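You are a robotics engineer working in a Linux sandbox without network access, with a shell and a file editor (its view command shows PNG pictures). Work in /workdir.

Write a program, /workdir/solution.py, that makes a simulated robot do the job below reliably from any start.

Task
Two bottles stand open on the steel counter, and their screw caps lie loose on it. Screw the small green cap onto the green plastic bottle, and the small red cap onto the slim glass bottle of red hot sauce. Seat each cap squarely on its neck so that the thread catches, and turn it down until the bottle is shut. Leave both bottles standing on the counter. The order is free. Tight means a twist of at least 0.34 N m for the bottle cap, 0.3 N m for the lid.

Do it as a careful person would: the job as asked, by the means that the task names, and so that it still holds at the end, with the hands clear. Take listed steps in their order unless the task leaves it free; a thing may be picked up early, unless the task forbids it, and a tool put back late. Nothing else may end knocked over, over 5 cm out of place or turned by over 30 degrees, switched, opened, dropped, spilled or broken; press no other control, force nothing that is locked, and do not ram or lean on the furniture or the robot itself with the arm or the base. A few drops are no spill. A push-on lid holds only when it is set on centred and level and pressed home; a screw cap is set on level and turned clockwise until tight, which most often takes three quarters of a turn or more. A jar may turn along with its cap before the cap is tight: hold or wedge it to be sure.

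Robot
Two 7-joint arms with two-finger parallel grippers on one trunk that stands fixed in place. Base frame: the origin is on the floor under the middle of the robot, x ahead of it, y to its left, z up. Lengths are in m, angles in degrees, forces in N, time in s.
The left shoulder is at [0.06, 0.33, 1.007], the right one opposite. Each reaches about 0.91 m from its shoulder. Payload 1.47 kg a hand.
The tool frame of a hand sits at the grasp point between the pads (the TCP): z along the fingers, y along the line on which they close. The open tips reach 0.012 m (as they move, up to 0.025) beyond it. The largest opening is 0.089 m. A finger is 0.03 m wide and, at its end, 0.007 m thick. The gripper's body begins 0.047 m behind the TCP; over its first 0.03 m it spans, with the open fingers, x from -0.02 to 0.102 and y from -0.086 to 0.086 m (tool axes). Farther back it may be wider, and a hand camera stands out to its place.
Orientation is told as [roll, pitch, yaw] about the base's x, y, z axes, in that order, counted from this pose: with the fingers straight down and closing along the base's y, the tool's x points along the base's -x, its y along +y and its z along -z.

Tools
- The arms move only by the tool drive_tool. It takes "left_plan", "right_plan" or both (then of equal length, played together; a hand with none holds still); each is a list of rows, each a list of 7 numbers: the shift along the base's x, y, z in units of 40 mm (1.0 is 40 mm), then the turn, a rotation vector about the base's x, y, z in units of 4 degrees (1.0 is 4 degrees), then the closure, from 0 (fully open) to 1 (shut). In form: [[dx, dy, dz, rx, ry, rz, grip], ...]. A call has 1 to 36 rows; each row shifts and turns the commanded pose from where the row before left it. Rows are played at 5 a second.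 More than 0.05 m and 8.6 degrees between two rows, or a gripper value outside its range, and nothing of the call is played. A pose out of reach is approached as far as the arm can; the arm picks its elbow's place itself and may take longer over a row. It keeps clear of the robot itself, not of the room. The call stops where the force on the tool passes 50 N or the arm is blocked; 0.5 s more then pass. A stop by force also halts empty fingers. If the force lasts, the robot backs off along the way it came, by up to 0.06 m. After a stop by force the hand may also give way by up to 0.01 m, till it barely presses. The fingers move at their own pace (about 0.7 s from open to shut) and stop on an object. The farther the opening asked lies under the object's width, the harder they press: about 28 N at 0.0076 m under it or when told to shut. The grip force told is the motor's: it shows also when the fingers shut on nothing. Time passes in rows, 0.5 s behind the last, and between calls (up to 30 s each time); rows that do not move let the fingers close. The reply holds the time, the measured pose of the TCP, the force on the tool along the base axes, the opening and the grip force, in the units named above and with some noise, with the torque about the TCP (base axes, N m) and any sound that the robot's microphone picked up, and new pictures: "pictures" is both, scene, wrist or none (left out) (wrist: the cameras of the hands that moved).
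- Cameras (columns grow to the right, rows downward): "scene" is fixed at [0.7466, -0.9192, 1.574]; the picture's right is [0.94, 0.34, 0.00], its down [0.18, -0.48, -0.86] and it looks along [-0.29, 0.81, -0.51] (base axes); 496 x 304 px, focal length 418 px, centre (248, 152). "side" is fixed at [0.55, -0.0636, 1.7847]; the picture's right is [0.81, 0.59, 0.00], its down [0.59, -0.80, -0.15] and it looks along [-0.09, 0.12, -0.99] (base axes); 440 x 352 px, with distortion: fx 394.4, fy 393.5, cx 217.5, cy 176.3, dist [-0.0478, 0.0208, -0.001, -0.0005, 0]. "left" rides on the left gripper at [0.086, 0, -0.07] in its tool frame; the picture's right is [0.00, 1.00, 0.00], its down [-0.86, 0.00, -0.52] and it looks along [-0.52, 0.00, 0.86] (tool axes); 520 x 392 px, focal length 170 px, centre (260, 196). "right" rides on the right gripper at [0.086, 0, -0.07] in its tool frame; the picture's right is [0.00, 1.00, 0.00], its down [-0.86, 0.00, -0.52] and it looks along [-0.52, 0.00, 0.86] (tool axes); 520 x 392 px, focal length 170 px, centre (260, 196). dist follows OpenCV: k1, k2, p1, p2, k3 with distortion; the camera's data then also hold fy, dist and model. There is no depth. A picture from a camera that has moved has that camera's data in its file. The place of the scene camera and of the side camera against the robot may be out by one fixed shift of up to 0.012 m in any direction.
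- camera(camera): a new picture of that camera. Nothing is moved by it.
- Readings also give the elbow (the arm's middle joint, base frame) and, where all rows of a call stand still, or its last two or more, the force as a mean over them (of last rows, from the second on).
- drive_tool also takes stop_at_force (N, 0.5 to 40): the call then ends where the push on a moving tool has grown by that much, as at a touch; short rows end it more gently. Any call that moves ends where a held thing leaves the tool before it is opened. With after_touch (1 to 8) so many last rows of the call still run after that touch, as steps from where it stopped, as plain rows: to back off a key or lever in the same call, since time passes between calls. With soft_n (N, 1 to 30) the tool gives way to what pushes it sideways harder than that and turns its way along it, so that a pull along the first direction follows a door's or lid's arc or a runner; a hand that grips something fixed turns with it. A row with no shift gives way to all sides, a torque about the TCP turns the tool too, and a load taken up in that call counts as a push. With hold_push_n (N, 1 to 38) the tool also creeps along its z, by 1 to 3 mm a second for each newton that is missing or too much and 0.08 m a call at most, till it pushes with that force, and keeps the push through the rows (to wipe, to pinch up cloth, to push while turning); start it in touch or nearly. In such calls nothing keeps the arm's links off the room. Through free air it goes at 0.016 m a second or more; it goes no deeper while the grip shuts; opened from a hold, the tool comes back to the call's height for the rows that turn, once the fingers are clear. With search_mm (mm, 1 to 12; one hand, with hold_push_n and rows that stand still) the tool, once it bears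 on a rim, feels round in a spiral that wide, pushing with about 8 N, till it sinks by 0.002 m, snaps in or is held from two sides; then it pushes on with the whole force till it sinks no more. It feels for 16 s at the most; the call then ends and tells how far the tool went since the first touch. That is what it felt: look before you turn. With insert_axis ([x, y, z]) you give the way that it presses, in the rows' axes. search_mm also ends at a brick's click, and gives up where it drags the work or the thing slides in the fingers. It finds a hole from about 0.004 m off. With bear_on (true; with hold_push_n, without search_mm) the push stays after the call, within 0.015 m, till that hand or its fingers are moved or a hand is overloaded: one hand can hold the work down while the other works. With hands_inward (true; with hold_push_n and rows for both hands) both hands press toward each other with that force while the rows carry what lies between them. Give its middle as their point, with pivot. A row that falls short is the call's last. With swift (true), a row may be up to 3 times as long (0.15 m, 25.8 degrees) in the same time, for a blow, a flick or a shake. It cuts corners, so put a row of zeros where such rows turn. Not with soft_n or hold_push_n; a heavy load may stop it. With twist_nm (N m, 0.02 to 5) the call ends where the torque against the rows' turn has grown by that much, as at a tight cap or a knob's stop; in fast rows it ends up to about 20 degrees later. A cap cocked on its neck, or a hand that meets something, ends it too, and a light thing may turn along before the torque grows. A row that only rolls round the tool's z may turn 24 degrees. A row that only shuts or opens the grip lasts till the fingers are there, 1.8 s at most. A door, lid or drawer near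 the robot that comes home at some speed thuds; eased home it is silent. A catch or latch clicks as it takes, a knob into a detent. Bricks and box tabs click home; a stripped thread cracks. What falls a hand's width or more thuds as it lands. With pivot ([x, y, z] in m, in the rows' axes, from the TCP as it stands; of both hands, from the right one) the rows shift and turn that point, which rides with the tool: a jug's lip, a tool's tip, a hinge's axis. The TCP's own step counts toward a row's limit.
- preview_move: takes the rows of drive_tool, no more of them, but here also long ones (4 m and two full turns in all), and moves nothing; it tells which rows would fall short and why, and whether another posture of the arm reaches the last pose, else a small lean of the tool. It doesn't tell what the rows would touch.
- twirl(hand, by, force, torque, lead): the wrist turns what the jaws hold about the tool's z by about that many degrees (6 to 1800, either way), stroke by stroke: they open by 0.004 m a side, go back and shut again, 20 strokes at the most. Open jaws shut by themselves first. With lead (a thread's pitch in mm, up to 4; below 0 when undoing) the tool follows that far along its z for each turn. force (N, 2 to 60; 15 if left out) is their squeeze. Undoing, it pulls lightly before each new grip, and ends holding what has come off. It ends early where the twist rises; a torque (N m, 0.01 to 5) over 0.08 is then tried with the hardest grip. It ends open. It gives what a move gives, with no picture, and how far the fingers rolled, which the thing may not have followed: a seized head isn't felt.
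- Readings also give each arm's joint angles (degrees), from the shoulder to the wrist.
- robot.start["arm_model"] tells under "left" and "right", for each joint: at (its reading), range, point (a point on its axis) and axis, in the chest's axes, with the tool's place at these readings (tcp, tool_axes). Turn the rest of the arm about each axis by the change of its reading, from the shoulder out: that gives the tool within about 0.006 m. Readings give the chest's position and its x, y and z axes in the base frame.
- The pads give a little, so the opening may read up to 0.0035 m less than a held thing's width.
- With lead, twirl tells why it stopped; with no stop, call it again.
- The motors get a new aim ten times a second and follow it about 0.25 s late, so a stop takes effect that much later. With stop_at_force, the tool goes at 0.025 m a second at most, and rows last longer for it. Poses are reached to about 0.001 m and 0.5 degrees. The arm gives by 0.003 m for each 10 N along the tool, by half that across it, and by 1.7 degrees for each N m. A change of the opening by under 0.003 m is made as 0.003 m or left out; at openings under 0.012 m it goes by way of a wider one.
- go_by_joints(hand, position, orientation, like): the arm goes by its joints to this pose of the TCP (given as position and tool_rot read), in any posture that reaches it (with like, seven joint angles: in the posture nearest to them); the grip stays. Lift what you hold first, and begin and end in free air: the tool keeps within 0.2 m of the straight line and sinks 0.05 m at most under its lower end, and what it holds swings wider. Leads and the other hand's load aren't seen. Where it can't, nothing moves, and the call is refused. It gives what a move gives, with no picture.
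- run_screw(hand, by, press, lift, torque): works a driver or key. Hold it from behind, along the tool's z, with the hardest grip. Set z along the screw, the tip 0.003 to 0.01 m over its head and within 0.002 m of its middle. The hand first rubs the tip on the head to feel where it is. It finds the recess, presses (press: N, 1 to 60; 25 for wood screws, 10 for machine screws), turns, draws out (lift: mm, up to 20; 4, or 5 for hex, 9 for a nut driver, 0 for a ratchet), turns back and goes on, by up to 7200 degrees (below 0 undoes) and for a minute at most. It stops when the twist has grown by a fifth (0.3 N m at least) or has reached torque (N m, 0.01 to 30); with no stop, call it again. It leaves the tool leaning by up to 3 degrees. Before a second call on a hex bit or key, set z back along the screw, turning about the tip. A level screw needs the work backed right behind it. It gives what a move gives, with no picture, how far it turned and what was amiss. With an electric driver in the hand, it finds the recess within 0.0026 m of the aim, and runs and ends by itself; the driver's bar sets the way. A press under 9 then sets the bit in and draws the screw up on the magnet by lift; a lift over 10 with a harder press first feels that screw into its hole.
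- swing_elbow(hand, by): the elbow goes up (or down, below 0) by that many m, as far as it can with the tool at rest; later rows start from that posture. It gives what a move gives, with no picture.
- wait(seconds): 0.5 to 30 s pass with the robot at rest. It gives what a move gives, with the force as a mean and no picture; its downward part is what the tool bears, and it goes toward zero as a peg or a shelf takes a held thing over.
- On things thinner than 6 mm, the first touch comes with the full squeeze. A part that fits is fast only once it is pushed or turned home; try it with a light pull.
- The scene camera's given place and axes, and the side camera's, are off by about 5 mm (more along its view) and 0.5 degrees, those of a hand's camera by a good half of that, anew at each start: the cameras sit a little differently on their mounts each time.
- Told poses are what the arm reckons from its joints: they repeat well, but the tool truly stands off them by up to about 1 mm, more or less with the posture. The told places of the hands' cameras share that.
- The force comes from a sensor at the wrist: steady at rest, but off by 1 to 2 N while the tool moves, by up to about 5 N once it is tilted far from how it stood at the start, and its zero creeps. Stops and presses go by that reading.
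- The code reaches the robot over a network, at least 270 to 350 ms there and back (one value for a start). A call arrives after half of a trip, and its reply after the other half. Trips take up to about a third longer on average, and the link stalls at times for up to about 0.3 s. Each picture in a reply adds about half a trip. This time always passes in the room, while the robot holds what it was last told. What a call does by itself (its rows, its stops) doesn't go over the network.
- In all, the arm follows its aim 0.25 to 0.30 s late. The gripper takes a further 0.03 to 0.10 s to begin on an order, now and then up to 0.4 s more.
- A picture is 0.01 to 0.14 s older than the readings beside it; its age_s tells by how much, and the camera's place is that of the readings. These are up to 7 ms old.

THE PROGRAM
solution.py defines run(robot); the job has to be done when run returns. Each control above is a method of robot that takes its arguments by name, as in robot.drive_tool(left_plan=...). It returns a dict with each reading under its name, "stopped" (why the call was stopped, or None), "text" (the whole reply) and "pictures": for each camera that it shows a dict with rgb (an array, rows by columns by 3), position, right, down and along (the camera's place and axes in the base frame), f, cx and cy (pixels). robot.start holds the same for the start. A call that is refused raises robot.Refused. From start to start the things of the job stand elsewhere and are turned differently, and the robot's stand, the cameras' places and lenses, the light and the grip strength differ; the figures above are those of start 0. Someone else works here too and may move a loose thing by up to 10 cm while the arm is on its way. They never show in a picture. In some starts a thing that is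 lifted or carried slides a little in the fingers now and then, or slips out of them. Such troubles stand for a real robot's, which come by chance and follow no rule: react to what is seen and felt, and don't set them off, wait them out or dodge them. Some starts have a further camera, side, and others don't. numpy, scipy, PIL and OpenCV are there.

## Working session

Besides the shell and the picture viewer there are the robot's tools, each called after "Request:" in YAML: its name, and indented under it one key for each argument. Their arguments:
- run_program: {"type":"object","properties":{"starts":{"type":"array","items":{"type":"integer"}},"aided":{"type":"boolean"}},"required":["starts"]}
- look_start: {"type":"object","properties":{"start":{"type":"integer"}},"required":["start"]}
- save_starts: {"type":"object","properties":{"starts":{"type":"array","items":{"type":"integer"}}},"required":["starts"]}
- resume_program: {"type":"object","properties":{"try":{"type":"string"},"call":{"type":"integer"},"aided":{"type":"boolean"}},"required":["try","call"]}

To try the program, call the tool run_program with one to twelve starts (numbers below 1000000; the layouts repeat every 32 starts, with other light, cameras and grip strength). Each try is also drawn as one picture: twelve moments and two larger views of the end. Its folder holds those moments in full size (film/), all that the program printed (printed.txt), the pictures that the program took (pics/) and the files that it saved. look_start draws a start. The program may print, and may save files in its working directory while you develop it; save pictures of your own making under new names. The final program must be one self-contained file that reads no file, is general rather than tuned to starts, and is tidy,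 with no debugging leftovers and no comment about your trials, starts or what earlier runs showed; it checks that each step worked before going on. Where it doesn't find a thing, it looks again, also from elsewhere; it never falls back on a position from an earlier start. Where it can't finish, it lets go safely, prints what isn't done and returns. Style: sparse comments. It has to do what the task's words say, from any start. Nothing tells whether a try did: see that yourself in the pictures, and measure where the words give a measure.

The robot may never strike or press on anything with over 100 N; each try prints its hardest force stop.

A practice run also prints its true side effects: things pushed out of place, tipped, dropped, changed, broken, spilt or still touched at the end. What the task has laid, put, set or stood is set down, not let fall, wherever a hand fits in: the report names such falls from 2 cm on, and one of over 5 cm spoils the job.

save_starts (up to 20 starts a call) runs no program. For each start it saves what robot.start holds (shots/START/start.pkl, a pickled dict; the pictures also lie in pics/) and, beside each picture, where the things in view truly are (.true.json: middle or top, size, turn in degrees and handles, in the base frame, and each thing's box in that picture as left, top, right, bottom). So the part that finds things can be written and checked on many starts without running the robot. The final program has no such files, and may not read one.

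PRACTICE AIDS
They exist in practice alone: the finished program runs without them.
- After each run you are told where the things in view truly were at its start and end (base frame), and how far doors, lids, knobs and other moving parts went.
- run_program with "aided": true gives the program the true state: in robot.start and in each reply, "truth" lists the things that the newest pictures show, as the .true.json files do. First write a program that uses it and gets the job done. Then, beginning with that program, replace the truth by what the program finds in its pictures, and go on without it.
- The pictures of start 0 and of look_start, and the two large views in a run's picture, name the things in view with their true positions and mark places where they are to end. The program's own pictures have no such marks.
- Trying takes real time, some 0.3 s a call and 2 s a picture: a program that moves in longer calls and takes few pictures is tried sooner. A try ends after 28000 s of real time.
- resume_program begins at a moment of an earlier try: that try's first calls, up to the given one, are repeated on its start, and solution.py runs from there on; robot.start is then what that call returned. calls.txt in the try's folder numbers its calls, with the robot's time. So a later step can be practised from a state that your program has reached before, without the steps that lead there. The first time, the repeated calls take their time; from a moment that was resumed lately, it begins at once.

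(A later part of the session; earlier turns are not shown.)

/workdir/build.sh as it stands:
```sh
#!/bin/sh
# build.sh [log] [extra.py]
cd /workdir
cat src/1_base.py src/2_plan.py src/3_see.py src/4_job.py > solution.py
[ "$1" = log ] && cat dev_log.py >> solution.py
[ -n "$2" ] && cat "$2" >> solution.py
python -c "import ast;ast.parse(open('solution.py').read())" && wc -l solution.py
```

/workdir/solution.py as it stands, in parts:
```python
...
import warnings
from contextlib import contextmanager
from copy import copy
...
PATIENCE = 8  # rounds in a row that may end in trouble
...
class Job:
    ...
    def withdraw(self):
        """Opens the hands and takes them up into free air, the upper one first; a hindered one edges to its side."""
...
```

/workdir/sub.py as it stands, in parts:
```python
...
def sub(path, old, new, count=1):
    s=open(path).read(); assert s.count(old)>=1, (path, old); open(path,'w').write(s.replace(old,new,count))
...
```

```bash
cd /workdir && cat src/3_see.py
```

```text
def lathe(profile, foot, axis=UP):
    """The convex pieces of a round thing, each given by its corners."""
    across = unit(np.cross(axis, (0.6, 0.48, 0.64)))
    angles = np.radians(range(0, 360, 10))[:, None]
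    circle = np.cos(angles) * across + np.sin(angles) * np.cross(axis, across)
    rings = [foot + z * axis + r * circle for z, r in profile]
    return [np.vstack(pair) for pair in zip(rings, rings[1:])]


def middle(thing, foot, top):
    """The centre of a thing that stands on an end or lies on its side."""
    return foot + (thing.height / 2 if abs(top[2]) > 0.5 else thing.radius) * UP


def axes_of(step):
    """The upright axis, and level ones so many degrees apart."""
    return [UP] + [np.array([np.cos(a), np.sin(a), 0]) for a in np.radians(range(0, 180, step))]


def painted(thing, foot, top=UP):
    base = middle(thing, foot, top) - thing.height / 2 * top
    return [piece for profile in thing.paint for piece in lathe(profile, base, top)]


class View:
    """A hand camera's picture, and the hand's pose when it was taken."""

    def __init__(self, picture, p, R, width, mount):
        self.p, self.R, self.width, self.mount = p, R, width, mount
        self.axes = np.array([picture[name] for name in ("right", "down", "along")], float)
        self.f, self.centre = picture["f"], np.array([picture["cx"], picture["cy"]]) - 0.5
        rgb = np.asarray(picture["rgb"], float) + 1
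        r, g, b = cv2.split(rgb / np.median(rgb / rgb.mean(2, keepdims=True), axis=(0, 1)))
        level = np.maximum(r, g) + 60
        self.tints = {"red": np.maximum(0, r - np.maximum(2 * g - b, b)) / level,
                      "green": np.maximum(0, g - np.maximum(r, b)) / level, "dark": -(r + g + b) / 500}

    @property
    def eye(self):
        return self.p + self.R @ self.mount

    def project(self, points):
        local = (points - self.eye) @ self.axes.T
        return self.centre + self.f * local[..., :2] / np.maximum(local[..., 2:], 0.005)

    def pixel_size(self, points):
        return max(0.005, np.mean((points - self.eye) @ self.axes[2])) / self.f

    def tint(self, colour, points):
        x, y = np.moveaxis(self.project(points), -1, 0)
        return map_coordinates(self.tints[colour], [y, x], order=1, mode="nearest")

    def fingers(self, near, far, thickness, half=0.0146):
        """Boxes round both fingers, between two distances from their tips."""
        y, tip = self.width / 2, tip_reach(self.width) - 0.0015
        return [self.p + np.array(list(product((-half, half), (s * y, s * (y + thickness)), (tip - near, tip - far)))) @ self.R.T
                for s in (-1, 1)]

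    def hand(self):
        """Pieces that cover what the camera sees of its own gripper."""
        palm = self.p + np.array(list(product((-0.03, 0.028), (-0.1, 0.1), (-0.08, -0.045)))) @ self.R.T
        return [*self.fingers(-0.001, 0.035, 0.012, 0.016), *self.fingers(0.03, 0.08, 0.035, 0.018), palm]

    def cone(self, piece):
        """The corners on a piece's outline, and the outward normals of the planes of sight between them."""
        ring = piece[cv2.convexHull(self.project(piece).astype(np.float32), returnPoints=False).ravel()]
        ring = np.vstack([ring, ring[:1]])
        normals = unit(np.cross(ring[:-1] - self.eye, ring[1:] - self.eye))
        return ring, normals * np.sign(normals @ (self.eye - piece.mean(0)))[:, None]

    def outline(self, pieces, screens=()):
        """Points on the visible outline of the pieces, with their outward normals."""
        cones, points, normals = [self.cone(piece) for piece in pieces], [], []
        for ring, planes in cones:
            run = np.r_[0, np.cumsum(norm(np.diff(self.project(ring), axis=0), axis=1))]
            marks = np.linspace(0, run[-1], int(np.clip(run[-1] / 1.5, 16, 200)), endpoint=False)
            part, i = np.modf(np.interp(marks, run, range(len(run))))
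            i = np.minimum(i.astype(int), len(planes) - 1)
            points.append(ring[i] + part[:, None] * (ring[i + 1] - ring[i]))
            normals.append(planes[i])
        points, normals = np.vstack(points), np.vstack(normals)
        pixels = self.project(points)
        seen = (np.abs(pixels - self.centre) < self.centre - 3).all(1)
        for _, planes in cones + [self.cone(screen) for screen in screens]:
            seen &= ((points + 0.0005 * normals - self.eye) @ planes.T).max(1) > 0
        return points[seen], normals[seen]

    def edges(self, colour, points, normals, steps):
        """How sharply the colour ends, up to so many steps to either side of each point."""
        offsets = STEP * np.arange(-steps, steps + 1)
        tint = self.tint(colour, points[:, None] + offsets[:, None] * normals[:, None])
        blur = 0.8 * max(1.0, self.pixel_size(points) / STEP)
        fall = -3 * blur * gaussian_filter1d(tint, blur, order=1, mode="nearest")
        return fall / (np.abs(fall).max(1, keepdims=True) + 0.05)

    def mask(self, pieces):
        mask = np.zeros(self.tints["dark"].shape, np.uint8)
        for piece in pieces:
            cv2.fillConvexPoly(mask, cv2.convexHull(np.int32(16 * self.project(piece))), 1, shift=4)
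        return mask

    def likeness(self, pieces, colour, screens):
        """How much of the pieces is in sight, how well the colour follows their shape, and how strong it is."""
        inside, free = self.mask(pieces), self.mask([*screens, *self.hand()]) == 0
        near = free & (cv2.distanceTransform(1 - inside, cv2.DIST_L2, 3) < 0.012 / self.pixel_size(pieces[0]))
        shape, tint = inside[near] > 0, self.tints[colour][near]
        if min(shape.sum(), (~shape).sum()) < 15 or (np.abs(self.project(pieces[0]) - self.centre) > self.centre).any():
            return 0.0, 0.0, 0.0
        agreement = np.mean((shape - shape.mean()) * tint) / (shape.std() * (tint.std() + 0.01))
        return (shape.sum() / inside.sum()) ** 2, agreement, tint[shape].mean()


def fit(trace, colour, spans):
    """Shifts an outline, within the spans, onto the edges of a colour; gives the shift and the fit's quality.

    trace(shift) lists the shifted outline in each view as (view, points, normals, normals in the shift's axes).
    """
    shift, spans, quality = np.zeros(3), np.array(spans, float), 0.0
    for _ in range(3):
        traces = [parts for parts in trace(shift) if len(parts[1]) > 8]
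        if not traces:
            return shift, 0.0
        reach = norm(spans, axis=1)
        steps = int((norm(reach) + 0.003) / STEP)
        edges = np.vstack([view.edges(colour, points, normals, steps) for view, points, normals, _ in traces])
        normals, rows = np.vstack([parts[3] for parts in traces]), np.arange(len(edges))
        best, scale, count = np.zeros(3), 1.0, 25 if len(spans) < 3 else 13
        while scale * reach.max() > STEP / 2:
            shifts = best + np.array(list(product(np.linspace(-scale, scale, count), repeat=len(spans)))) @ spans
            part, i = np.modf(np.clip(steps + shifts @ normals.T / STEP, 0, 2 * steps - 0.01))
            i = i.astype(int)
            scores = (edges[rows, i] * (1 - part) + edges[rows, i + 1] * part).mean(1)
            best, quality, scale, count = shifts[scores.argmax()], scores.max(), 3 * scale / count, 9
        shift, spans = shift + best, spans * np.minimum(1, 0.002 / reach)[:, None]
    return shift, quality


def match(views, pieces, colour, spans, screens=()):
    """Fits a thing's coloured pieces, which the screens and the fingers may partly hide."""
    def trace(shift):
        for view in views:
            points, normals = view.outline([p + shift for p in pieces], [*screens, *view.hand()])
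            yield view, points, normals, normals
    return fit(trace, colour, spans)


def calibrate(views):
    """Corrects a camera's place on its hand by the fingers that it sees."""
    def trace(shift):
        for view in views:
            tips = [piece + view.R @ shift for piece in view.fingers(0, 0.03, 0.0074)]
            points, normals = view.outline(tips)
            x, _, z = ((points - view.p) @ view.R - shift - (0, 0, tip_reach(view.width))).T
            clear = (z > -0.011) | ((z > -0.028) & (x < -0.014))
            yield view, points[clear], normals[clear], normals[clear] @ view.R
    shift, quality = fit(trace, "dark", 0.012 * np.eye(3))
    if quality > SURE:
        views[0].mount -= shift


def blobs(view, thing):
    """The places on the counter where patches of the thing's colour and size would put it."""
    _, _, stats, pixels = cv2.connectedComponentsWithStats((view.tints[thing.colour] > 0.1).astype(np.uint8))
    rays = np.c_[(pixels[1:] - view.centre) / view.f, np.ones(len(pixels) - 1)] @ view.axes
    height = thing.paint[0][-1][0]
    depth = (COUNTER + height / 2 - view.eye[2]) / np.minimum(rays[:, 2], -0.01)
    feet = at_height(view.eye + depth[:, None] * rays, COUNTER)
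    size = stats[1:, cv2.CC_STAT_AREA] * (depth / view.f) ** 2 / (2 * thing.radius * max(height, 2 * thing.radius))
    return feet[(size > 0.1) & (size < 3) & ((feet[:, :2] > REGION[0]) & (feet[:, :2] < REGION[1])).all(1)]


def search(views, thing, others, axes):
    """Where on the counter the thing is, if the views agree on a place."""
    screens = [piece for other, foot in others.items() for piece in lathe(other.profile, foot)]
    found = [(0.0, None)]
    for foot, axis in product(spread(np.vstack([blobs(view, thing) for view in views]), 0.01), axes):
        shift, quality = match(views, painted(thing, foot, axis), thing.colour, thing.radius * np.eye(3)[:2], screens)
        pieces = painted(thing, foot + shift, axis)
        weight, agreement, tint = np.transpose([view.likeness(pieces, thing.colour, screens) for view in views])
        likeness = weight @ agreement / (weight.sum() + 0.5) * min(1, 5 * tint.max())
        if likeness > thing.plain + 0.03 * (1 - axis[2]) and quality > SURE:
            found.append((likeness * quality, foot + shift))
    return max(found, key=lambda pair: pair[0])[1]


def hollowness(view, cap, centre, end):
    """Above 0 if this end of a cap is much darker inside than at its edge; 0 if it is turned away."""
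    face = centre + cap.height / 2 * end
    if unit(view.eye - face) @ end < 0.4:
        return 0.0
    ring = lathe(((0, cap.radius),) * 2, 0 * face, end)[0]
    edge, inside = (-view.tint("dark", face + np.multiply.outer(radii, ring)) for radii in ((0.85, 0.9), np.arange(0.2, 0.7, 0.05)))
    return np.log(np.median(edge) / np.percentile(inside, 20)) - 0.25 - 0.2 * end[2]


def attitude(far, near, cap, foot, clue):
    """Where a cap lies, and the clue to where its closed end points, with these two views added to it."""
    views = [far, far, far, near]  # the steeper view tells more by the outline
    fits = [(*match(views, painted(cap, foot, axis), cap.colour, 0.009 * np.eye(3)[:2]), axis) for axis in axes_of(12)]
    shift, _, axis = max(fits, key=lambda found: found[1])
    centre = middle(cap, foot + shift, axis)
    seen = sum(hollowness(view, cap, centre, -axis) - hollowness(view, cap, centre, axis) for view in (far, near))
    return foot + shift, (clue @ axis + seen + 0.001) * axis


def locate(view, thing, guess, top):
    """The foot of a thing that stands near the guess, or None."""
    shift, quality = match([view], painted(thing, guess, top), thing.colour, 0.012 * np.eye(3)[:2])
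    return guess + shift if quality > 0.6 * thing.plain else None


def locate_rim(view, pair, foot, capped):
    """The middle of the held bottle's mouth as the holder sees it, or None."""
    screens = lathe(pair.glass, foot) + capped * lathe(pair.cap.profile, foot + (pair.bottle.height - pair.shut) * UP)
    shift, quality = match([view], lathe(pair.neck, foot), pair.bottle.colour, np.diag([0.006, 0.006, 0.004]), screens)
    return foot + shift + pair.bottle.height * UP if quality > SURE else None


def sideways(view, pair, foot, screens):
    """How far the bottle, seen from above, stands off its guessed place across the line of sight; or None."""
    pieces = lathe(pair.bottle.paint[-1], foot)
    ray = unit(pieces[-1].mean(0) - view.eye)
    across = unit(np.cross(ray, UP))
    screens = [screen for screen in screens if screen[:, 2].max() > pieces[0][0, 2]]
    spans = [0.005 * across, 0.005 * np.cross(ray, across), 0.012 * ray]
    shift, quality = match([view], pieces, pair.bottle.colour, spans, [*lathe(pair.glass, foot), *screens])
    return shift @ across * across if quality > SURE else None


def locate_cap(view, cap, guess, play):
    """The middle of the cap's lower edge, or None; its distance from the holder's camera is taken as guessed."""
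    shift, quality = match([view], painted(cap, guess), cap.colour, [0.005 * view.R[:, 1], play * UP])
    return guess + shift if quality > SURE else None
```

```bash
cd /workdir && cat src/4_job.py
```

```text
class Bot:
    """The robot's controls, with its latest readings."""

    def __init__(self, robot):
        self.robot, self.now = robot, dict(robot.start)
        self.closure = {hand: 0.0 for hand in OTHER}
        self.mounts = {hand: (robot.start["pictures"][hand]["position"] - self.position(hand)) @ self.rotation(hand)
                       for hand in OTHER}

    def call(self, control, **arguments):
        try:
            reply = getattr(self.robot, control)(**arguments)
        except self.robot.Refused as refusal:
            raise Trouble(f"{control} was refused: {refusal}")
        self.now.update(reply)
        if "left the tool" in (reply.get("stopped") or ""):
            raise Trouble("what the hand held has slipped out")
        return reply

    def position(self, hand):
        return np.array(self.now[hand + "_position"])

    def rotation(self, hand):
        return rot_of(self.now[hand + "_tool_rot"])

    def width(self, hand):
        return self.now[hand + "_grip_width"]

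    def holds(self, hand, width, play=0.003):
        return abs(self.width(hand) - width) < play and self.now[hand + "_grip_force"] > 5

    def spin_to(self, hand, q):
        """The turn about the vertical that brings a downward hand to this posture."""
        change = np.degrees(q) - self.now[hand + "_joint angles"]
        return SIDE[hand] * (change[6] - change[0])

    def look(self, hand):
        self.call("wait", seconds=0.5)
        picture = self.call("camera", camera=hand)["pictures"][hand]
        return View(picture, self.position(hand), self.rotation(hand), self.width(hand), self.mounts[hand])

    def drive(self, hand, shift=(0, 0, 0), turn=(0, 0, 0), rows=1, **stops):
        """Plays a straight move in equal rows; returns why it was stopped, if it was."""
        row = [*(np.divide(shift, 0.04 * rows).tolist() + np.divide(turn, 4 * rows).tolist()), self.closure[hand]]
        for done in range(0, rows, 36):
            plan = {hand + "_plan": [row] * min(36, rows - done)}
            stopped = self.call("drive_tool", pictures="none", **plan, **stops)["stopped"]
            if stopped:
                return stopped
        return None

    def move(self, hand, p, R=None, spin=0.0, step=0.025):
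        """Goes straight to a pose, or to a point while spinning about the vertical."""
        for turn in (spin * UP, 0 * UP):
            shift = p - self.position(hand)
            if R is not None:
                turn = Rotation.from_matrix(R @ self.rotation(hand).T).as_rotvec(degrees=True)
            stopped = self.drive(hand, shift, turn, int(max(norm(shift) / step, norm(turn) / 8)) + 1)
            if stopped or norm(p - self.position(hand)) < 0.002:
                break
        if norm(p - self.position(hand)) > 0.005:
            raise Trouble(f"the {hand} hand fell short: {stopped}")

    def settle(self, hand, p):
        """Nudges the hand until it stands closely over a point."""
        self.move(hand, p, step=0.008)
        for _ in range(6):
            miss = at_height(p - self.position(hand), 0)
            if norm(miss) < 0.0004:
                break
            self.drive(hand, 0.8 * miss)

    def rise(self, hand, height, lean):
        """Takes a downward hand straight up, and sets it to the given tilt on the way."""
        _, tilt, yaw = self.now[hand + "_tool_rot"]
        if abs(tilt - lean) > 5:
            self.move(hand, self.position(hand) + LOW * UP, step=0.012)
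            self.move(hand, self.position(hand), top_rot(yaw, lean))
        self.move(hand, at_height(self.position(hand), height), step=0.018)

    def lower(self, hand, depth, force=3):
        """Goes down gently; tells whether something was touched."""
        return self.drive(hand, -depth * UP, rows=int(abs(depth) / 0.0015) + 1, stop_at_force=force) is not None

    def grip(self, hand, opening):
        self.closure[hand] = float(1 - opening / OPEN)
        self.drive(hand)

    def swing(self, hand, body, halve=True):
        """Goes by the joints to a planned posture; in two halves if no way is found for the whole."""
        try:
            self.call("go_by_joints", hand=hand, position=body.p.tolist(), orientation=angles_of(body.R).tolist(),
                      like=np.degrees(body.q).tolist())
        except Trouble:
            if not halve:
                raise
            for part in (Body(body.arm, (body.q + np.radians(self.now[hand + "_joint angles"])) / 2, OPEN), body):
                self.swing(hand, part, halve=False)
        if norm(body.p - self.position(hand)) > 0.01:
            raise Trouble(f"the {hand} arm stopped in its swing: {self.now['stopped']}")


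class Job:
    def __init__(self, robot):
        self.bot, self.plan = Bot(robot), Planner(robot.start)
        self.todo = list(PAIRS)
        self.moved = {pair: np.zeros(3) for pair in PAIRS}  # how far each bottle was taken, the latest last
        self.unseen = set()  # things that the last survey did not find on the counter
        self.lost = set()  # caps that are not on their necks either
        self.handled = {}  # caps that may have come to lie any way up, with what was seen of that
        self.setbacks = 0  # rounds in a row that ended in trouble

    def park(self, hand):
        self.bot.swing(hand, self.plan.parked[hand])

    def withdraw(self):
        """Opens the hands and takes them up into free air, the upper one first; a hindered one edges to its side."""
        bot = self.bot
        for hand in sorted(OTHER, key=lambda hand: -bot.position(hand)[2]):
            for aside in (0, 0.03):
                if bot.position(hand)[2] < COUNTER + ABOVE:
                    bot.grip(hand, OPEN)
                    bot.drive(hand, (0, aside * SIDE[hand], COUNTER + ABOVE + LOW - bot.position(hand)[2]), rows=12)
            if bot.position(hand)[2] < COUNTER + ABOVE:
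                raise Trouble(f"the {hand} hand cannot rise")

    def survey(self):
        """Finds the bottles and the loose caps, from more and more places."""
        wanted = [pair.bottle for pair in PAIRS] + [pair.cap for pair in self.todo]
        views = []
        for count, (x, y, yaw) in enumerate(STATIONS):
            for hand, arm in self.plan.arms.items():
                q = arm.posture(np.array([x, y * arm.side, 1.14]), top_rot(yaw * arm.side))
                self.bot.swing(hand, Body(arm, q, OPEN))
                views.append(self.bot.look(hand))
            found = {}
            if count >= min(1 + self.setbacks, len(STATIONS) - 1):
                calibrate(views[0::2])
                calibrate(views[1::2])
                for thing in wanted:
                    foot = search(views, thing, found, axes_of(45) if thing in self.handled else [UP])
                    if foot is not None:
                        found[thing] = foot
            if len(found) == len(wanted):
                break
        for hand in OTHER:
            self.park(hand)
        newly = [thing.name for thing in wanted if thing not in found and thing not in self.unseen]
        self.unseen = set(wanted) - set(found)
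        self.lost &= self.unseen
        if newly:
            raise Trouble(f"the {newly[0]} is not to be seen")
        self.plan.note(found)

    def confirm(self, view, thing):
        """Checks in a new view that a thing is still in its place."""
        foot = locate(view, thing, self.plan.at[thing], self.plan.top.get(thing, UP))
        if foot is None or norm(foot - self.plan.at[thing]) > 0.01:
            raise Trouble(f"the {thing.name} is no longer where it was")
        self.plan.at[thing] = foot
        return foot

    def has_turned(self, cap, far, near):
        """Notes from close views which way up a cap lies; tells whether that is news."""
        believed = self.plan.top.get(cap, UP)
        foot, self.handled[cap] = attitude(far, near, cap, self.plan.at[cap], self.handled[cap] + 0.02 * believed)
        self.plan.lay(cap, foot, unit(self.handled[cap]))
        return unit(self.handled[cap]) @ believed < 0.9

    def close_on_bottle(self, hold):
        bot, hand, pair = self.bot, hold.hand, hold.pair
        bot.move(hand, pair.grip_point(self.confirm(bot.look(hand), pair.bottle), hold.R), hold.R)
        bot.grip(hand, 0)
        if not bot.holds(hand, pair.hold_width, 0.005):
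            raise Trouble(f"the {pair.bottle.name} is not between the fingers")

    def carry_bottle(self, hold, place):
        """Takes the held bottle to place, stands it there and opens the fingers."""
        bot, hand, bottle = self.bot, hold.hand, hold.pair.bottle
        offset = bot.position(hand) - self.plan.at[bottle]
        try:
            bot.move(hand, bot.position(hand) + hold.lift * UP, hold.R, step=0.004)
            bot.move(hand, place + offset + hold.lift * UP, hold.R, step=0.012)
        finally:
            foot = at_height(bot.position(hand) - offset, COUNTER)
            self.moved[hold.pair] = self.moved.pop(hold.pair) + foot - self.plan.at[bottle]
            self.plan.at[bottle] = foot
            bot.lower(hand, hold.lift + 0.004)
            bot.grip(hand, OPEN)

    @contextmanager
    def holding(self, hold):
        """Takes the bottle from the side to its place, and leaves it standing whatever happens."""
        bot, hand, pair, ahead = self.bot, hold.hand, hold.pair, hold.R[:, 2]
        bot.swing(hand, Body(self.plan.arms[hand], hold.way[-1], OPEN))
        try:
            for back in (BACK, BACK / 2, 0):
                point = pair.grip_point(self.confirm(bot.look(hand), pair.bottle), hold.R)
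                bot.move(hand, point - back * ahead, hold.R, step=0.025 if back == BACK else 0.012)
            self.close_on_bottle(hold)
            origin = self.plan.at[pair.bottle]
            if hold.lift:
                self.carry_bottle(hold, hold.place)
                if hold.pick:
                    self.close_on_bottle(hold)
            yield
            if hold.pick and pair not in self.todo and norm(self.moved[pair]) > ASTRAY:
                if norm(self.moved[pair] + origin - self.plan.at[pair.bottle]) < ASTRAY:
                    self.carry_bottle(hold, origin)
        except Trouble:
            self.plan.fail(pair.bottle, hold.yaw)
            raise
        finally:
            bot.grip(hand, OPEN)
            p = bot.position(hand)
            p -= ahead * max(0, BACK + (p - self.plan.at[pair.bottle]) @ (ahead * (1, 1, 0)) + DEEP)
            bot.move(hand, p, hold.R, step=0.015)
            bot.move(hand, at_height(p, COUNTER + pair.hold_height + RISE), hold.R)
            self.park(hand)

    def take_cap(self, pick, cap, anyhow=False):
        """Grips the cap with the finger tips just off the counter; gives its foot in the tool frame."""
        bot, hand, leaning, R = self.bot, pick.hand, top_rot(pick.yaw, pick.lean), top_rot(pick.yaw, pick.tilt)
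        bot.grip(hand, PICK_OPENING)
        bot.move(hand, pick_point(self.plan.at[cap], leaning) + 0.12 * UP, leaning)
        far = bot.look(hand)
        bot.move(hand, pick_point(self.confirm(far, cap), leaning) + LOW * UP, leaning)
        near = bot.look(hand)
        if cap in self.handled and self.has_turned(cap, far, near) and not anyhow:
            raise Trouble(f"the {cap.name} has turned over")
        point = pick_point(self.confirm(near, cap), R)
        bot.move(hand, point + LOW * UP, R)
        self.handled[cap] = np.zeros(3)
        if not bot.lower(hand, LOW + 0.007) or bot.position(hand)[2] > point[2] + 0.012:
            self.plan.fail(cap, pick.yaw)
            raise Trouble(f"the fingers did not find the counter round the {cap.name}")
        height = bot.position(hand)[2] + 0.0012
        if not anyhow and cap not in self.plan.top:
            point = self.confirm(bot.look(hand), cap)
        bot.move(hand, at_height(point, height), R)
        bot.grip(hand, 0)
        if not (bot.holds(hand, *ANY_WAY) if anyhow else bot.holds(hand, 2 * cap.radius)):
            self.plan.fail(cap, pick.yaw)
            raise Trouble(f"the {cap.name} is not between the fingers")
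        return (self.plan.at[cap] - bot.position(hand)) @ bot.rotation(hand) * (1, 0, 1)

    def carry_cap(self, pick, goal, spin):
        self.bot.rise(pick.hand, pick.height, pick.lean)
        self.bot.move(pick.hand, at_height(pick_point(goal, top_rot(pick.yaw + spin, pick.lean)), pick.height), spin=spin)

    def set_down(self, release, place):
        """Lowers the held cap until it or the fingers meet the counter."""
        for tilt in (release.lean, release.tilt):
            R = top_rot(release.yaw, tilt)
            self.bot.move(release.hand, pick_point(place, R) + LOW * UP, R, step=0.018)
        self.bot.lower(release.hand, LOW + 0.004)

    @contextmanager
    def reaching(self, pick, body, cap):
        """Swings the hand in; afterwards lays back a cap that is still held, lets go and withdraws."""
        bot, hand = self.bot, pick.hand
        bot.swing(hand, body)
        try:
            yield
        except Exception:
            if bot.holds(hand, *ANY_WAY) and bot.position(hand)[2] > pick.bodies[0].p[2] + 0.012:
                self.carry_cap(pick, self.plan.at[cap], bot.spin_to(hand, pick.bodies[-1].q))
                self.set_down(pick, self.plan.at[cap])
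            raise
        finally:
            bot.grip(hand, PICK_OPENING)
            bot.rise(hand, max(pick.over.p[2], pick.bodies[-1].p[2]), pick.lean)
            bot.grip(hand, OPEN)
            self.park(hand)

    def shift_cap(self, shift):
        pick, cap = shift.pick, shift.cap
        with self.reaching(pick, pick.bodies[-1], cap):
            self.take_cap(pick, cap, anyhow=pick.tilt == shift.release.tilt)
            self.carry_cap(pick, shift.place, pick.spin)
            self.set_down(shift.release, shift.place)
            self.plan.lay(cap, shift.place, shift.turned(self.plan.top.get(cap, UP)))

    def sight_neck(self, hold, grip, rim, screens):
        """Looks past the held cap at the neck from two sides; gives the TCP that puts the cap's edge on the rim."""
        bot, hand, pair = self.bot, hold.pick.hand, hold.pair
        foot = rim - pair.bottle.height * UP
        hover, yaw = pair.hover_point(foot), angles_of(hold.pick.over.R)[2]
        bot.move(hand, at_height(bot.position(hand), hover[2]), step=0.008)
        for spin in (np.copysign(90, -SIDE[hand] * hold.pick.over.q[6]), 0):
            bot.move(hand, hover, top_rot(yaw + spin))
            view = bot.look(hand)
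            edge = locate_cap(view, pair.cap, view.p + view.R @ grip - 0.002 * UP, 0.012)
            if edge is None or not bot.holds(hand, 2 * pair.cap.radius):
                raise Trouble(f"the {pair.cap.name} is not seen between the fingers")
            shift = sideways(view, pair, foot, [*screens, *lathe(pair.cap.profile, edge)])
            if shift is None:
                raise Trouble(f"the {pair.bottle.name} is not seen from above")
            foot = foot + shift
        return at_height(foot - view.R @ grip, rim[2] + view.p[2] - edge[2])

    def seat_cap(self, hold, grip, rim, screens):
        """Lets the cap down over the neck onto the thread; where it meets the rim, feels for the way in."""
        bot, hand, pair = self.bot, hold.pick.hand, hold.pair
        for offset in PROBES:
            point = self.sight_neck(hold, grip, rim, screens)
            bot.settle(hand, point + 0.005 * UP + offset * bot.rotation(hand)[:, 0])
            touched = bot.lower(hand, pair.seated + 0.01)
            if offset == PROBES[-1] and bot.position(hand)[2] > point[2] - 0.004:
                bot.drive(hand, rows=3, hold_push_n=6, search_mm=5)
            if touched and bot.position(hand)[2] < point[2] - pair.seated + 0.004:
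                return
        raise Trouble(f"the {pair.cap.name} does not go over the neck")

    def twirl(self, hold, rim, way):
        """Turns the cap on the neck down (1) or up (-1); tells whether the twist rose as at a tight cap."""
        bot, hand, pair = self.bot, hold.pick.hand, hold.pair
        bot.grip(hand, TWIRL_OPENING)
        bot.move(hand, at_height(bot.position(hand), rim[2] - pair.seated + 0.003 + tip_reach(2 * pair.cap.radius)), step=0.008)
        torque = pair.tight + 0.09 if way > 0 else 1.0
        stopped = bot.call("twirl", hand=hand, by=720 * way, force=15, torque=torque, lead=3 * way)["stopped"]
        return "torque asked for" in (stopped or "")

    def tighten(self, hold, rim):
        """Turns the seated cap tight; one that has not gone down the thread by then is undone again."""
        bot, hand, pair = self.bot, hold.pick.hand, hold.pair
        for _ in range(3):
            tight = self.twirl(hold, rim, 1)
            bot.grip(hand, TWIRL_OPENING)
            bot.move(hand, bot.position(hand) + HOVER * UP, step=0.01)
            edge = locate_cap(bot.look(hold.hand), pair.cap, rim - pair.shut * UP, 0.005)
            if edge is None or edge[2] > rim[2] - pair.shut + 0.0015:
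                self.twirl(hold, rim, -1)
            elif tight:
                return
        if bot.holds(hand, 2 * pair.cap.radius):
            bot.grip(hand, 0)
        raise Trouble(f"the {pair.cap.name} did not come tight")

    def shut(self, hold):
        """Caps the held bottle with the other hand; a cap that is not on the counter may be on the neck."""
        bot, pick, pair = self.bot, hold.pick, hold.pair
        view, on_neck = bot.look(hold.hand), pair.cap in self.unseen
        rim = locate_rim(view, pair, self.plan.at[pair.bottle], on_neck)
        if rim is None:
            raise Trouble(f"the neck of the {pair.bottle.name} is not to be seen")
        if on_neck and locate_cap(view, pair.cap, rim - pair.seated * UP, 0.004) is None:
            self.lost.add(pair.cap)
            return
        with self.reaching(pick, pick.over if on_neck else pick.bodies[-1], pair.cap):
            if on_neck:
                bot.move(pick.hand, pair.hover_point(rim - pair.bottle.height * UP), pick.over.R)
            else:
                grip = self.take_cap(pick, pair.cap)
                self.carry_cap(pick, rim, pick.spin)
                self.seat_cap(hold, grip, rim, view.hand())
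            self.tighten(hold, rim)
            self.todo.remove(pair)
            del self.plan.at[pair.cap]

    def next_step(self):
        """Capping comes first, then putting back the bottles that were moved aside."""
        standing = [pair for pair in reversed(self.moved) if pair.bottle not in self.unseen]
        pairs = [pair for pair in standing if pair in self.todo and pair.cap in self.plan.at and pair.cap not in self.lost]
        homes = (self.plan.homing(pair, self.plan.at[pair.bottle] - self.moved[pair])
                 for pair in standing if norm(self.moved[pair]) > ASTRAY)
        return self.plan.next_step(pairs) or next(filter(None, homes), None)

    def work(self):
        """Does what can be done after a survey; tells whether there was anything."""
        for done in range(8):
            step = self.next_step()
            if not step:
                break
            if isinstance(step, Shift):
                self.shift_cap(step)
                return True
            with self.holding(step):
                if step.pick:
                    self.shut(step)
        return done > 0

    def run(self):
        for _ in range(ROUNDS):
            try:
                self.withdraw()
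                self.survey()
                if not self.work():
                    break
                self.setbacks = 0
            except (Trouble, ValueError, cv2.error) as trouble:
                print(f"Setback: {trouble}.")
                self.setbacks += 1
                if self.setbacks == PATIENCE:
                    break
        left = [f"the {pair.cap.name} is not screwed on" for pair in self.todo]
        left += [f"the {pair.bottle.name} was not seen standing" for pair in PAIRS if pair.bottle in self.unseen]
        left += [f"the {pair.bottle.name} is not back in its place" for pair in PAIRS if norm(self.moved[pair]) > ASTRAY]
        print(f"Not done: {'; '.join(left)}." if left else "Both bottles are shut and stand on the counter.")


def run(robot):
    Job(robot).run()
```

```bash
cd /workdir && cat sub.py && python - <<'EOF'
from sub import *
sub(S, "thing.plain + 0.03 * (1 - axis[2])", "thing.plain + 0.06 * (1 - axis[2])")
sub(B, "from contextlib import contextmanager", "from contextlib import contextmanager, suppress")
sub(J, """                if self.setbacks == PATIENCE:
                    break
        left =""", """                if self.setbacks == PATIENCE:
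                    break
        with suppress(Trouble):
            self.withdraw()
        left =""")
EOF
./build.sh && mkdir -p bak/v6 && cp src/*.py bak/v6/ && tail -25 solution.py && cat dev_log.py | head -80
```

```text
B,P,S,J,D='src/1_base.py','src/2_plan.py','src/3_see.py','src/4_job.py','dev_log.py'
def sub(path, old, new, count=1):
    s=open(path).read(); assert s.count(old)>=1, (path, old); open(path,'w').write(s.replace(old,new,count))
def between(path, start, end, new):
    s=open(path).read(); a=s.index(start); b=s.index(end,a) if end else len(s); open(path,'w').write(s[:a]+new+s[b:])
1250 solution.py
        return done > 0

    def run(self):
        for _ in range(ROUNDS):
            try:
                self.withdraw()
                self.survey()
                if not self.work():
                    break
                self.setbacks = 0
            except (Trouble, ValueError, cv2.error) as trouble:
                print(f"Setback: {trouble}.")
                self.setbacks += 1
                if self.setbacks == PATIENCE:
                    break
        with suppress(Trouble):
            self.withdraw()
        left = [f"the {pair.cap.name} is not screwed on" for pair in self.todo]
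        left += [f"the {pair.bottle.name} was not seen standing" for pair in PAIRS if pair.bottle in self.unseen]
        left += [f"the {pair.bottle.name} is not back in its place" for pair in PAIRS if norm(self.moved[pair]) > ASTRAY]
        print(f"Not done: {'; '.join(left)}." if left else "Both bottles are shut and stand on the counter.")


def run(robot):
    Job(robot).run()


import pickle, builtins
_f = open('dev.txt', 'w')
def print(*a):
    builtins.print(*a, file=_f, flush=True)
    if not str(a[0]).startswith(('  ', 'Both')): builtins.print(*a)
np.set_printoptions(precision=4, suppress=True, linewidth=200)
NM = {'lime juice bottle': PAIRS[0].bottle, 'bottle cap': PAIRS[0].cap, 'hot sauce bottle': PAIRS[1].bottle, 'lid': PAIRS[1].cap}
TRUTH, LOG, NOW = {}, [], {'n': 0}
def _note(reply):
    for t in reply.get('truth') or []:
        if t['name'] in NM: TRUTH[NM[t['name']]] = t
def _mm(v): return None if v is None else np.round(1000 * np.asarray(v), 1)
def _foot(thing): return np.array(TRUTH[thing]['centre']) - thing.height / 2 * UP if thing in TRUTH else np.zeros(3)
_call, _look, _init, _lower = Bot.call, Bot.look, Bot.__init__, Bot.lower
def call(self, control, **kw):
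    try: reply = _call(self, control, **kw)
    except Trouble as t:
        NOW['n'] += 1; _note(self.now); print('   [stop] call', NOW['n'], 't', self.now['time_s'], control, t, self.position('left'), self.position('right')); raise
    NOW['n'] += 1; _note(reply); st = reply.get('stopped')
    if st and 'as much as was asked' not in st and control != 'twirl': print('   [stop] call', NOW['n'], 't', reply['time_s'], control, st[:150])
    if control == 'twirl': print('   twirl', kw['by'], st, reply.get('fingers rolled'), 'w', self.width(kw['hand']), 'z', self.position(kw['hand'])[2], {k.name: (t['centre'][2], t.get('tilt')) for k, t in TRUTH.items() if 'cap' in k.name})
    if reply.get('sound'): print('   [sound]', NOW['n'], reply['sound'])
    if 'search_mm' in kw: print('   [search]', reply['time_s'], self.position(kw and [k for k in kw if k.endswith('_plan')][0][:-5]))
    return reply
def init(self, robot):
    _init(self, robot); _note(robot.start); NOW['bot'] = self
def lower(self, hand, depth, force=3):
    z = self.position(hand)[2]; out = _lower(self, hand, depth, force)
    print('   lower', NOW['n'], hand, _mm(depth), 'went', _mm(z - self.position(hand)[2]), out); return out
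def look(self, hand):
    v = _look(self, hand); pic = self.now['pictures'][hand]; v.index = len(LOG)
    LOG.append(dict(hand=hand, call=NOW['n'], pic={k: x for k, x in pic.items() if k != 'rgb'}, png=cv2.imencode('.png', np.asarray(pic['rgb']))[1], uses=[], mount=v.mount,
                    now={k: x for k, x in self.now.items() if k not in ('pictures', 'arm_model', 'text')}, truth={k.name: t for k, t in TRUTH.items()}))
    return v
Bot.call, Bot.look, Bot.__init__, Bot.lower = call, look, init, lower
_fit = fit
def fit(*a):
    out = _fit(*a); NOW['q'] = out[1]; return out
def _wrap(name):
    real = globals()[name]
    def method(v, what, *a):
        out = real(v, what, *a); thing = getattr(what, 'bottle', what); w = v[-1] if isinstance(v, list) else v
        LOG[w.index]['uses'].append((name, thing.name, [np.array(x) for x in a if isinstance(x, np.ndarray)], out))
        true = _foot(thing) + (thing.height * UP if name == 'locate_rim' else 0) if TRUTH else a[0] if name != 'search' else 0
        print('   view', w.index, 'call', NOW['n'], name, thing.name, 'q %.2f' % NOW['q'], None if out is None or np.ndim(out) != 1 else _mm((out - true) @ (w.R if name != 'search' else np.eye(3))))
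        return out
    globals()[name] = method
for _n in ('search', 'locate', 'locate_rim', 'locate_cap'): _wrap(_n)
_sideways = sideways
def sideways(v, pair, foot, screens):
    out = _sideways(v, pair, foot, screens); LOG[v.index]['uses'].append(('sideways', pair.bottle.name, [foot], out))
    print('   view', v.index, 'sideways q %.2f' % NOW['q'], _mm(out)); return out
_attitude = attitude
def attitude(a, b, cap, foot, believed):
    v = [a, b]; out = _attitude(a, b, cap, foot, believed); LOG[v[-1].index]['uses'].append(('attitude', cap.name, [foot, believed], out))
    print('   view', v[-1].index, 'attitude', cap.name, believed, '->', out[1], 'true tilt', TRUTH.get(cap, {}).get('tilt')); return out
_settle = Bot.settle
def settle(self, hand, p):
    n = NOW['n']; _settle(self, hand, p); print('   settle', NOW['n'] - n, _mm(self.position(hand) - p))
Bot.settle = settle
_sight = Job.sight_neck
def sight(self, hold, grip, rim, screens):
    out = _sight(self, hold, grip, rim, screens); R = self.bot.rotation(hold.pick.hand)
    u = [u for e in LOG[-1:] for u in e['uses'] if u[0] == 'locate_cap'][-1]
    print('   sight grip', _mm(grip), 'cap-reckoned', _mm((u[3] - u[2][0] - 0.002 * UP) @ R), 'point-rim', _mm((out - rim) @ R)); return out
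Job.sight_neck = sight
_next = Job.next_step
def next_step(self):
    h = _next(self)
    if isinstance(h, Shift): print('  shift', NOW['n'], h.cap.name, h.pick.hand, 'from', self.plan.at[h.cap], self.plan.top.get(h.cap), h.pick.yaw, h.pick.lean, h.pick.tilt, 'to', h.place, h.release.yaw, h.release.tilt, 'height %.3f' % h.pick.height)
    elif h: print('  step', NOW['n'], h.pair.cap.name, h.hand, h.yaw, h.place - self.plan.at[h.pair.bottle], 'lift', h.lift, bool(h.pick))
    return h
Job.next_step = next_step
_run = run
def run(robot):
    try: _run(robot)
    finally:
        pickle.dump(LOG, open('log.pkl', 'wb'))
```

Request:
run_program:
  starts: [100,101,102,103,104,105,106,107,108,109,110,111]
  aided: false

```text
start 100: the program ran to its end; ended at 414 s after 191 calls; force stops 0; side effects: none; picture: runs/036_start100/film.png
truly, at the start (base frame, m): lime juice bottle middle [0.589, 0.179, 0.871], turned -142.0 degrees; hot sauce bottle middle [0.481, 0.035, 0.891], turned 34.0 degrees; lid middle [0.53, 0.28, 0.809], turned 180.0 degrees; bottle cap middle [0.53, -0.18, 0.808], turned 180.0 degrees
truly, at the end (base frame, m): lime juice bottle middle [0.589, 0.18, 0.871], turned -152.0 degrees; hot sauce bottle middle [0.482, 0.011, 0.891], turned 30.0 degrees
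truly, parts that move: right counter drawer slides from 0 (shut) to 380 (open) mm: 0 at the start, 0 to 0 on the way, 0 at the end; left counter drawer slides from 0 (shut) to 380 (open) mm: 0 at the start, 0 to 0 on the way, 0 at the end
Both bottles are shut and stand on the counter.

start 101: the program ran to its end; ended at 322 s after 156 calls; force stops 0; side effects: none; picture: runs/036_start101/film.png
truly, at the start (base frame, m): lime juice bottle middle [0.533, -0.08, 0.871], turned -39.0 degrees; hot sauce bottle middle [0.631, 0.152, 0.891], turned 164.0 degrees; bottle cap middle [0.53, -0.23, 0.808], turned 180.0 degrees; lid middle [0.53, 0.23, 0.809], turned 180.0 degrees
truly, at the end (base frame, m): lime juice bottle middle [0.533, -0.081, 0.871], turned -39.0 degrees; hot sauce bottle middle [0.633, 0.155, 0.891], turned 173.0 degrees
truly, parts that move: right counter drawer slides from 0 (shut) to 380 (open) mm: 0 at the start, 0 to 0 on the way, 0 at the end; left counter drawer slides from 0 (shut) to 380 (open) mm: 0 at the start, 0 to 0 on the way, 0 at the end
Both bottles are shut and stand on the counter.

start 102: the program ran to its end; ended at 314 s after 140 calls; force stops 0; side effects: none; picture: runs/036_start102/film.png
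truly, at the start (base frame, m): lime juice bottle middle [0.567, -0.004, 0.871], turned -144.0 degrees; hot sauce bottle middle [0.421, -0.066, 0.891], turned 88.0 degrees; bottle cap middle [0.48, -0.23, 0.808], turned 180.0 degrees; lid middle [0.48, 0.23, 0.809], turned 180.0 degrees
truly, at the end (base frame, m): lime juice bottle middle [0.568, -0.004, 0.871], turned -138.0 degrees; hot sauce bottle middle [0.421, -0.066, 0.891], turned 87.0 degrees
truly, parts that move: right counter drawer slides from 0 (shut) to 380 (open) mm: 0 at the start, 0 to 0 on the way, 0 at the end; left counter drawer slides from 0 (shut) to 380 (open) mm: 0 at the start, 0 to 0 on the way, 0 at the end
Both bottles are shut and stand on the counter.

start 103: the program ran to its end; ended at 346 s after 175 calls; force stops 0; side effects: none; picture: runs/036_start103/film.png
truly, at the start (base frame, m): lime juice bottle middle [0.512, -0.242, 0.871], turned 76.0 degrees; hot sauce bottle middle [0.564, -0.078, 0.891], turned -11.0 degrees; bottle cap middle [0.58, -0.18, 0.808], turned 180.0 degrees
truly, at the end (base frame, m): lime juice bottle middle [0.513, -0.244, 0.871], turned 82.0 degrees; hot sauce bottle middle [0.565, -0.079, 0.891], turned -10.0 degrees
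truly, parts that move: right counter drawer slides from 0 (shut) to 380 (open) mm: 0 at the start, 0 to 0 on the way, 0 at the end; left counter drawer slides from 0 (shut) to 380 (open) mm: 0 at the start, 0 to 0 on the way, 0 at the end; left press dial turns from 0 (shut) to 240 (open) degrees: 0 at the start, 0 to 0 on the way, 0 at the end
Both bottles are shut and stand on the counter.

start 104: the program ran to its end; ended at 410 s after 202 calls; force stops 0; side effects: none; picture: runs/036_start104/film.png
truly, at the start (base frame, m): lime juice bottle middle [0.549, 0.029, 0.871], turned 174.0 degrees; hot sauce bottle middle [0.54, 0.117, 0.891], turned 15.0 degrees; bottle cap middle [0.53, -0.23, 0.808], turned 180.0 degrees; lid middle [0.53, 0.23, 0.809], turned 180.0 degrees
truly, at the end (base frame, m): lime juice bottle middle [0.549, 0.009, 0.871], turned 174.0 degrees; hot sauce bottle middle [0.538, 0.092, 0.891], turned 22.0 degrees
truly, parts that move: right counter drawer slides from 0 (shut) to 380 (open) mm: 0 at the start, 0 to 0 on the way, 0 at the end; left press dial turns from 0 (shut) to 240 (open) degrees: 0 at the start, 0 to 0 on the way, 0 at the end; left counter drawer slides from 0 (shut) to 380 (open) mm: 0 at the start, 0 to 0 on the way, 0 at the end
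Both bottles are shut and stand on the counter.

start 105: the program ran to its end; ended at 303 s after 140 calls; force stops 0; side effects: none; picture: runs/036_start105/film.png
truly, at the start (base frame, m): lime juice bottle middle [0.574, -0.016, 0.871], turned 29.0 degrees; hot sauce bottle middle [0.472, 0.116, 0.891], turned 150.0 degrees; lid middle [0.53, 0.28, 0.809], turned 180.0 degrees; bottle cap middle [0.53, -0.18, 0.808], turned 180.0 degrees
truly, at the end (base frame, m): lime juice bottle middle [0.574, -0.016, 0.871], turned 30.0 degrees; hot sauce bottle middle [0.472, 0.117, 0.891], turned 150.0 degrees
truly, parts that move: right counter drawer slides from 0 (shut) to 380 (open) mm: 0 at the start, 0 to 0 on the way, 0 at the end; left counter drawer slides from 0 (shut) to 380 (open) mm: 0 at the start, 0 to 0 on the way, 0 at the end
Both bottles are shut and stand on the counter.

start 106: the program ran to its end; ended at 624 s after 314 calls; force stops 0; side effects: none; picture: runs/036_start106/film.png
truly, at the start (base frame, m): lime juice bottle middle [0.484, -0.21, 0.871], turned -78.0 degrees; hot sauce bottle middle [0.603, -0.028, 0.891], turned 134.0 degrees; lid middle [0.53, 0.18, 0.809], turned -180.0 degrees; bottle cap middle [0.53, -0.28, 0.808], turned -180.0 degrees
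truly, at the end (base frame, m): lime juice bottle middle [0.482, -0.209, 0.871], turned -93.0 degrees; hot sauce bottle middle [0.608, -0.031, 0.891], turned 130.0 degrees
truly, parts that move: right counter drawer slides from 0 (shut) to 380 (open) mm: 0 at the start, 0 to 0 on the way, 0 at the end; left counter drawer slides from 0 (shut) to 380 (open) mm: 0 at the start, 0 to 0 on the way, 0 at the end; dial turns from 0 (shut) to 355 (open) degrees: 0 at the start, 0 to 0 on the way, 0 at the end; left press dial turns from 0 (shut) to 240 (open) degrees: 0 at the start, 0 to 0 on the way, 0 at the end; left press lid turns from 0 (shut) to 42 (open) degrees: 17.5 at the start, 17.5 to 17.5 on the way, 17.5 at the end
Setback: the hot sauce bottle is no longer where it was.
Setback: what the hand held has slipped out.
Both bottles are shut and stand on the counter.

start 107: the program ran to its end; ended at 351 s after 166 calls; force stops 0; side effects: none; picture: runs/036_start107/film.png
truly, at the start (base frame, m): lime juice bottle middle [0.678, -0.255, 0.871], turned -159.0 degrees; hot sauce bottle middle [0.587, -0.016, 0.891], turned 45.0 degrees; bottle cap middle [0.58, -0.28, 0.808], turned -180.0 degrees
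truly, at the end (base frame, m): lime juice bottle middle [0.678, -0.255, 0.871], turned -159.0 degrees; hot sauce bottle middle [0.588, -0.016, 0.891], turned 45.0 degrees
truly, parts that move: right counter drawer slides from 0 (shut) to 380 (open) mm: 0 at the start, 0 to 0 on the way, 0 at the end; left counter drawer slides from 0 (shut) to 380 (open) mm: 0 at the start, 0 to 0 on the way, 0 at the end
Both bottles are shut and stand on the counter.

start 108: the program ran to its end; ended at 404 s after 202 calls; force stops 0; side effects: none; picture: runs/036_start108/film.png
truly, at the start (base frame, m): lime juice bottle middle [0.474, 0.09, 0.871], turned -137.0 degrees; hot sauce bottle middle [0.465, 0.357, 0.891], turned -37.0 degrees; lid middle [0.53, 0.28, 0.809], turned -180.0 degrees; bottle cap middle [0.53, -0.18, 0.808], turned -180.0 degrees
truly, at the end (base frame, m): lime juice bottle middle [0.474, 0.091, 0.871], turned -135.0 degrees; hot sauce bottle middle [0.465, 0.358, 0.891], turned -35.0 degrees; lid middle [0.465, 0.358, 0.978], turned -89.0 degrees
truly, parts that move: right counter drawer slides from 0 (shut) to 380 (open) mm: 0 at the start, 0 to 0 on the way, 0 at the end; left counter drawer slides from 0 (shut) to 380 (open) mm: 0 at the start, 0 to 0 on the way, 0 at the end
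Both bottles are shut and stand on the counter.

start 109: the program ran to its end; ended at 357 s after 183 calls; force stops 0; side effects: none; picture: runs/036_start109/film.png
truly, at the start (base frame, m): lime juice bottle middle [0.479, -0.261, 0.871], turned -36.0 degrees; hot sauce bottle middle [0.611, 0.235, 0.891], turned -145.0 degrees; bottle cap middle [0.53, -0.18, 0.808], turned 180.0 degrees
truly, at the end (base frame, m): lime juice bottle middle [0.48, -0.261, 0.871], turned -31.0 degrees; hot sauce bottle middle [0.608, 0.225, 0.891], turned -147.0 degrees; bottle cap middle [0.48, -0.261, 0.938], turned -140.0 degrees
truly, parts that move: right counter drawer slides from 0 (shut) to 380 (open) mm: 0 at the start, 0 to 0 on the way, 0 at the end; left press dial turns from 0 (shut) to 240 (open) degrees: 0 at the start, 0 to 0 on the way, 0 at the end
Both bottles are shut and stand on the counter.

start 110: the program ran to its end; ended at 349 s after 170 calls; force stops 0; side effects: none; picture: runs/036_start110/film.png
truly, at the start (base frame, m): lime juice bottle middle [0.545, 0.148, 0.871], turned 80.0 degrees; hot sauce bottle middle [0.469, 0.343, 0.891], turned -33.0 degrees
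truly, at the end (base frame, m): lime juice bottle middle [0.545, 0.146, 0.871], turned 71.0 degrees; hot sauce bottle middle [0.469, 0.343, 0.891], turned -30.0 degrees; lid middle [0.469, 0.343, 0.978], turned -42.0 degrees
truly, parts that move: right counter drawer slides from 0 (shut) to 380 (open) mm: 0 at the start, 0 to 0 on the way, 0 at the end; left counter drawer slides from 0 (shut) to 380 (open) mm: 0 at the start, 0 to 0 on the way, 0 at the end; dial turns from 0 (shut) to 355 (open) degrees: 0 at the start, 0 to 0 on the way, 0 at the end
Both bottles are shut and stand on the counter.

start 111: the program ran to its end; ended at 423 s after 200 calls; force stops 0; side effects: none; picture: runs/036_start111/film.png
truly, at the start (base frame, m): lime juice bottle middle [0.474, -0.078, 0.871], turned -156.0 degrees; hot sauce bottle middle [0.594, -0.087, 0.891], turned -51.0 degrees; lid middle [0.48, 0.18, 0.809], turned 180.0 degrees; bottle cap middle [0.48, -0.28, 0.808], turned 180.0 degrees; slice of tomato middle [0.695, 0.11, 0.808], turned -140.0 degrees
truly, at the end (base frame, m): lime juice bottle middle [0.473, -0.079, 0.871], turned -150.0 degrees; hot sauce bottle middle [0.592, -0.087, 0.891], turned -54.0 degrees
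truly, parts that move: right counter drawer slides from 0 (shut) to 380 (open) mm: 0 at the start, 0 to 0 on the way, 0 at the end; left press dial turns from 0 (shut) to 240 (open) degrees: 0 at the start, 0 to 0 on the way, 0 at the end; left counter drawer slides from 0 (shut) to 380 (open) mm: 0 at the start, 0 to 0 on the way, 0 at the end
Both bottles are shut and stand on the counter.
```

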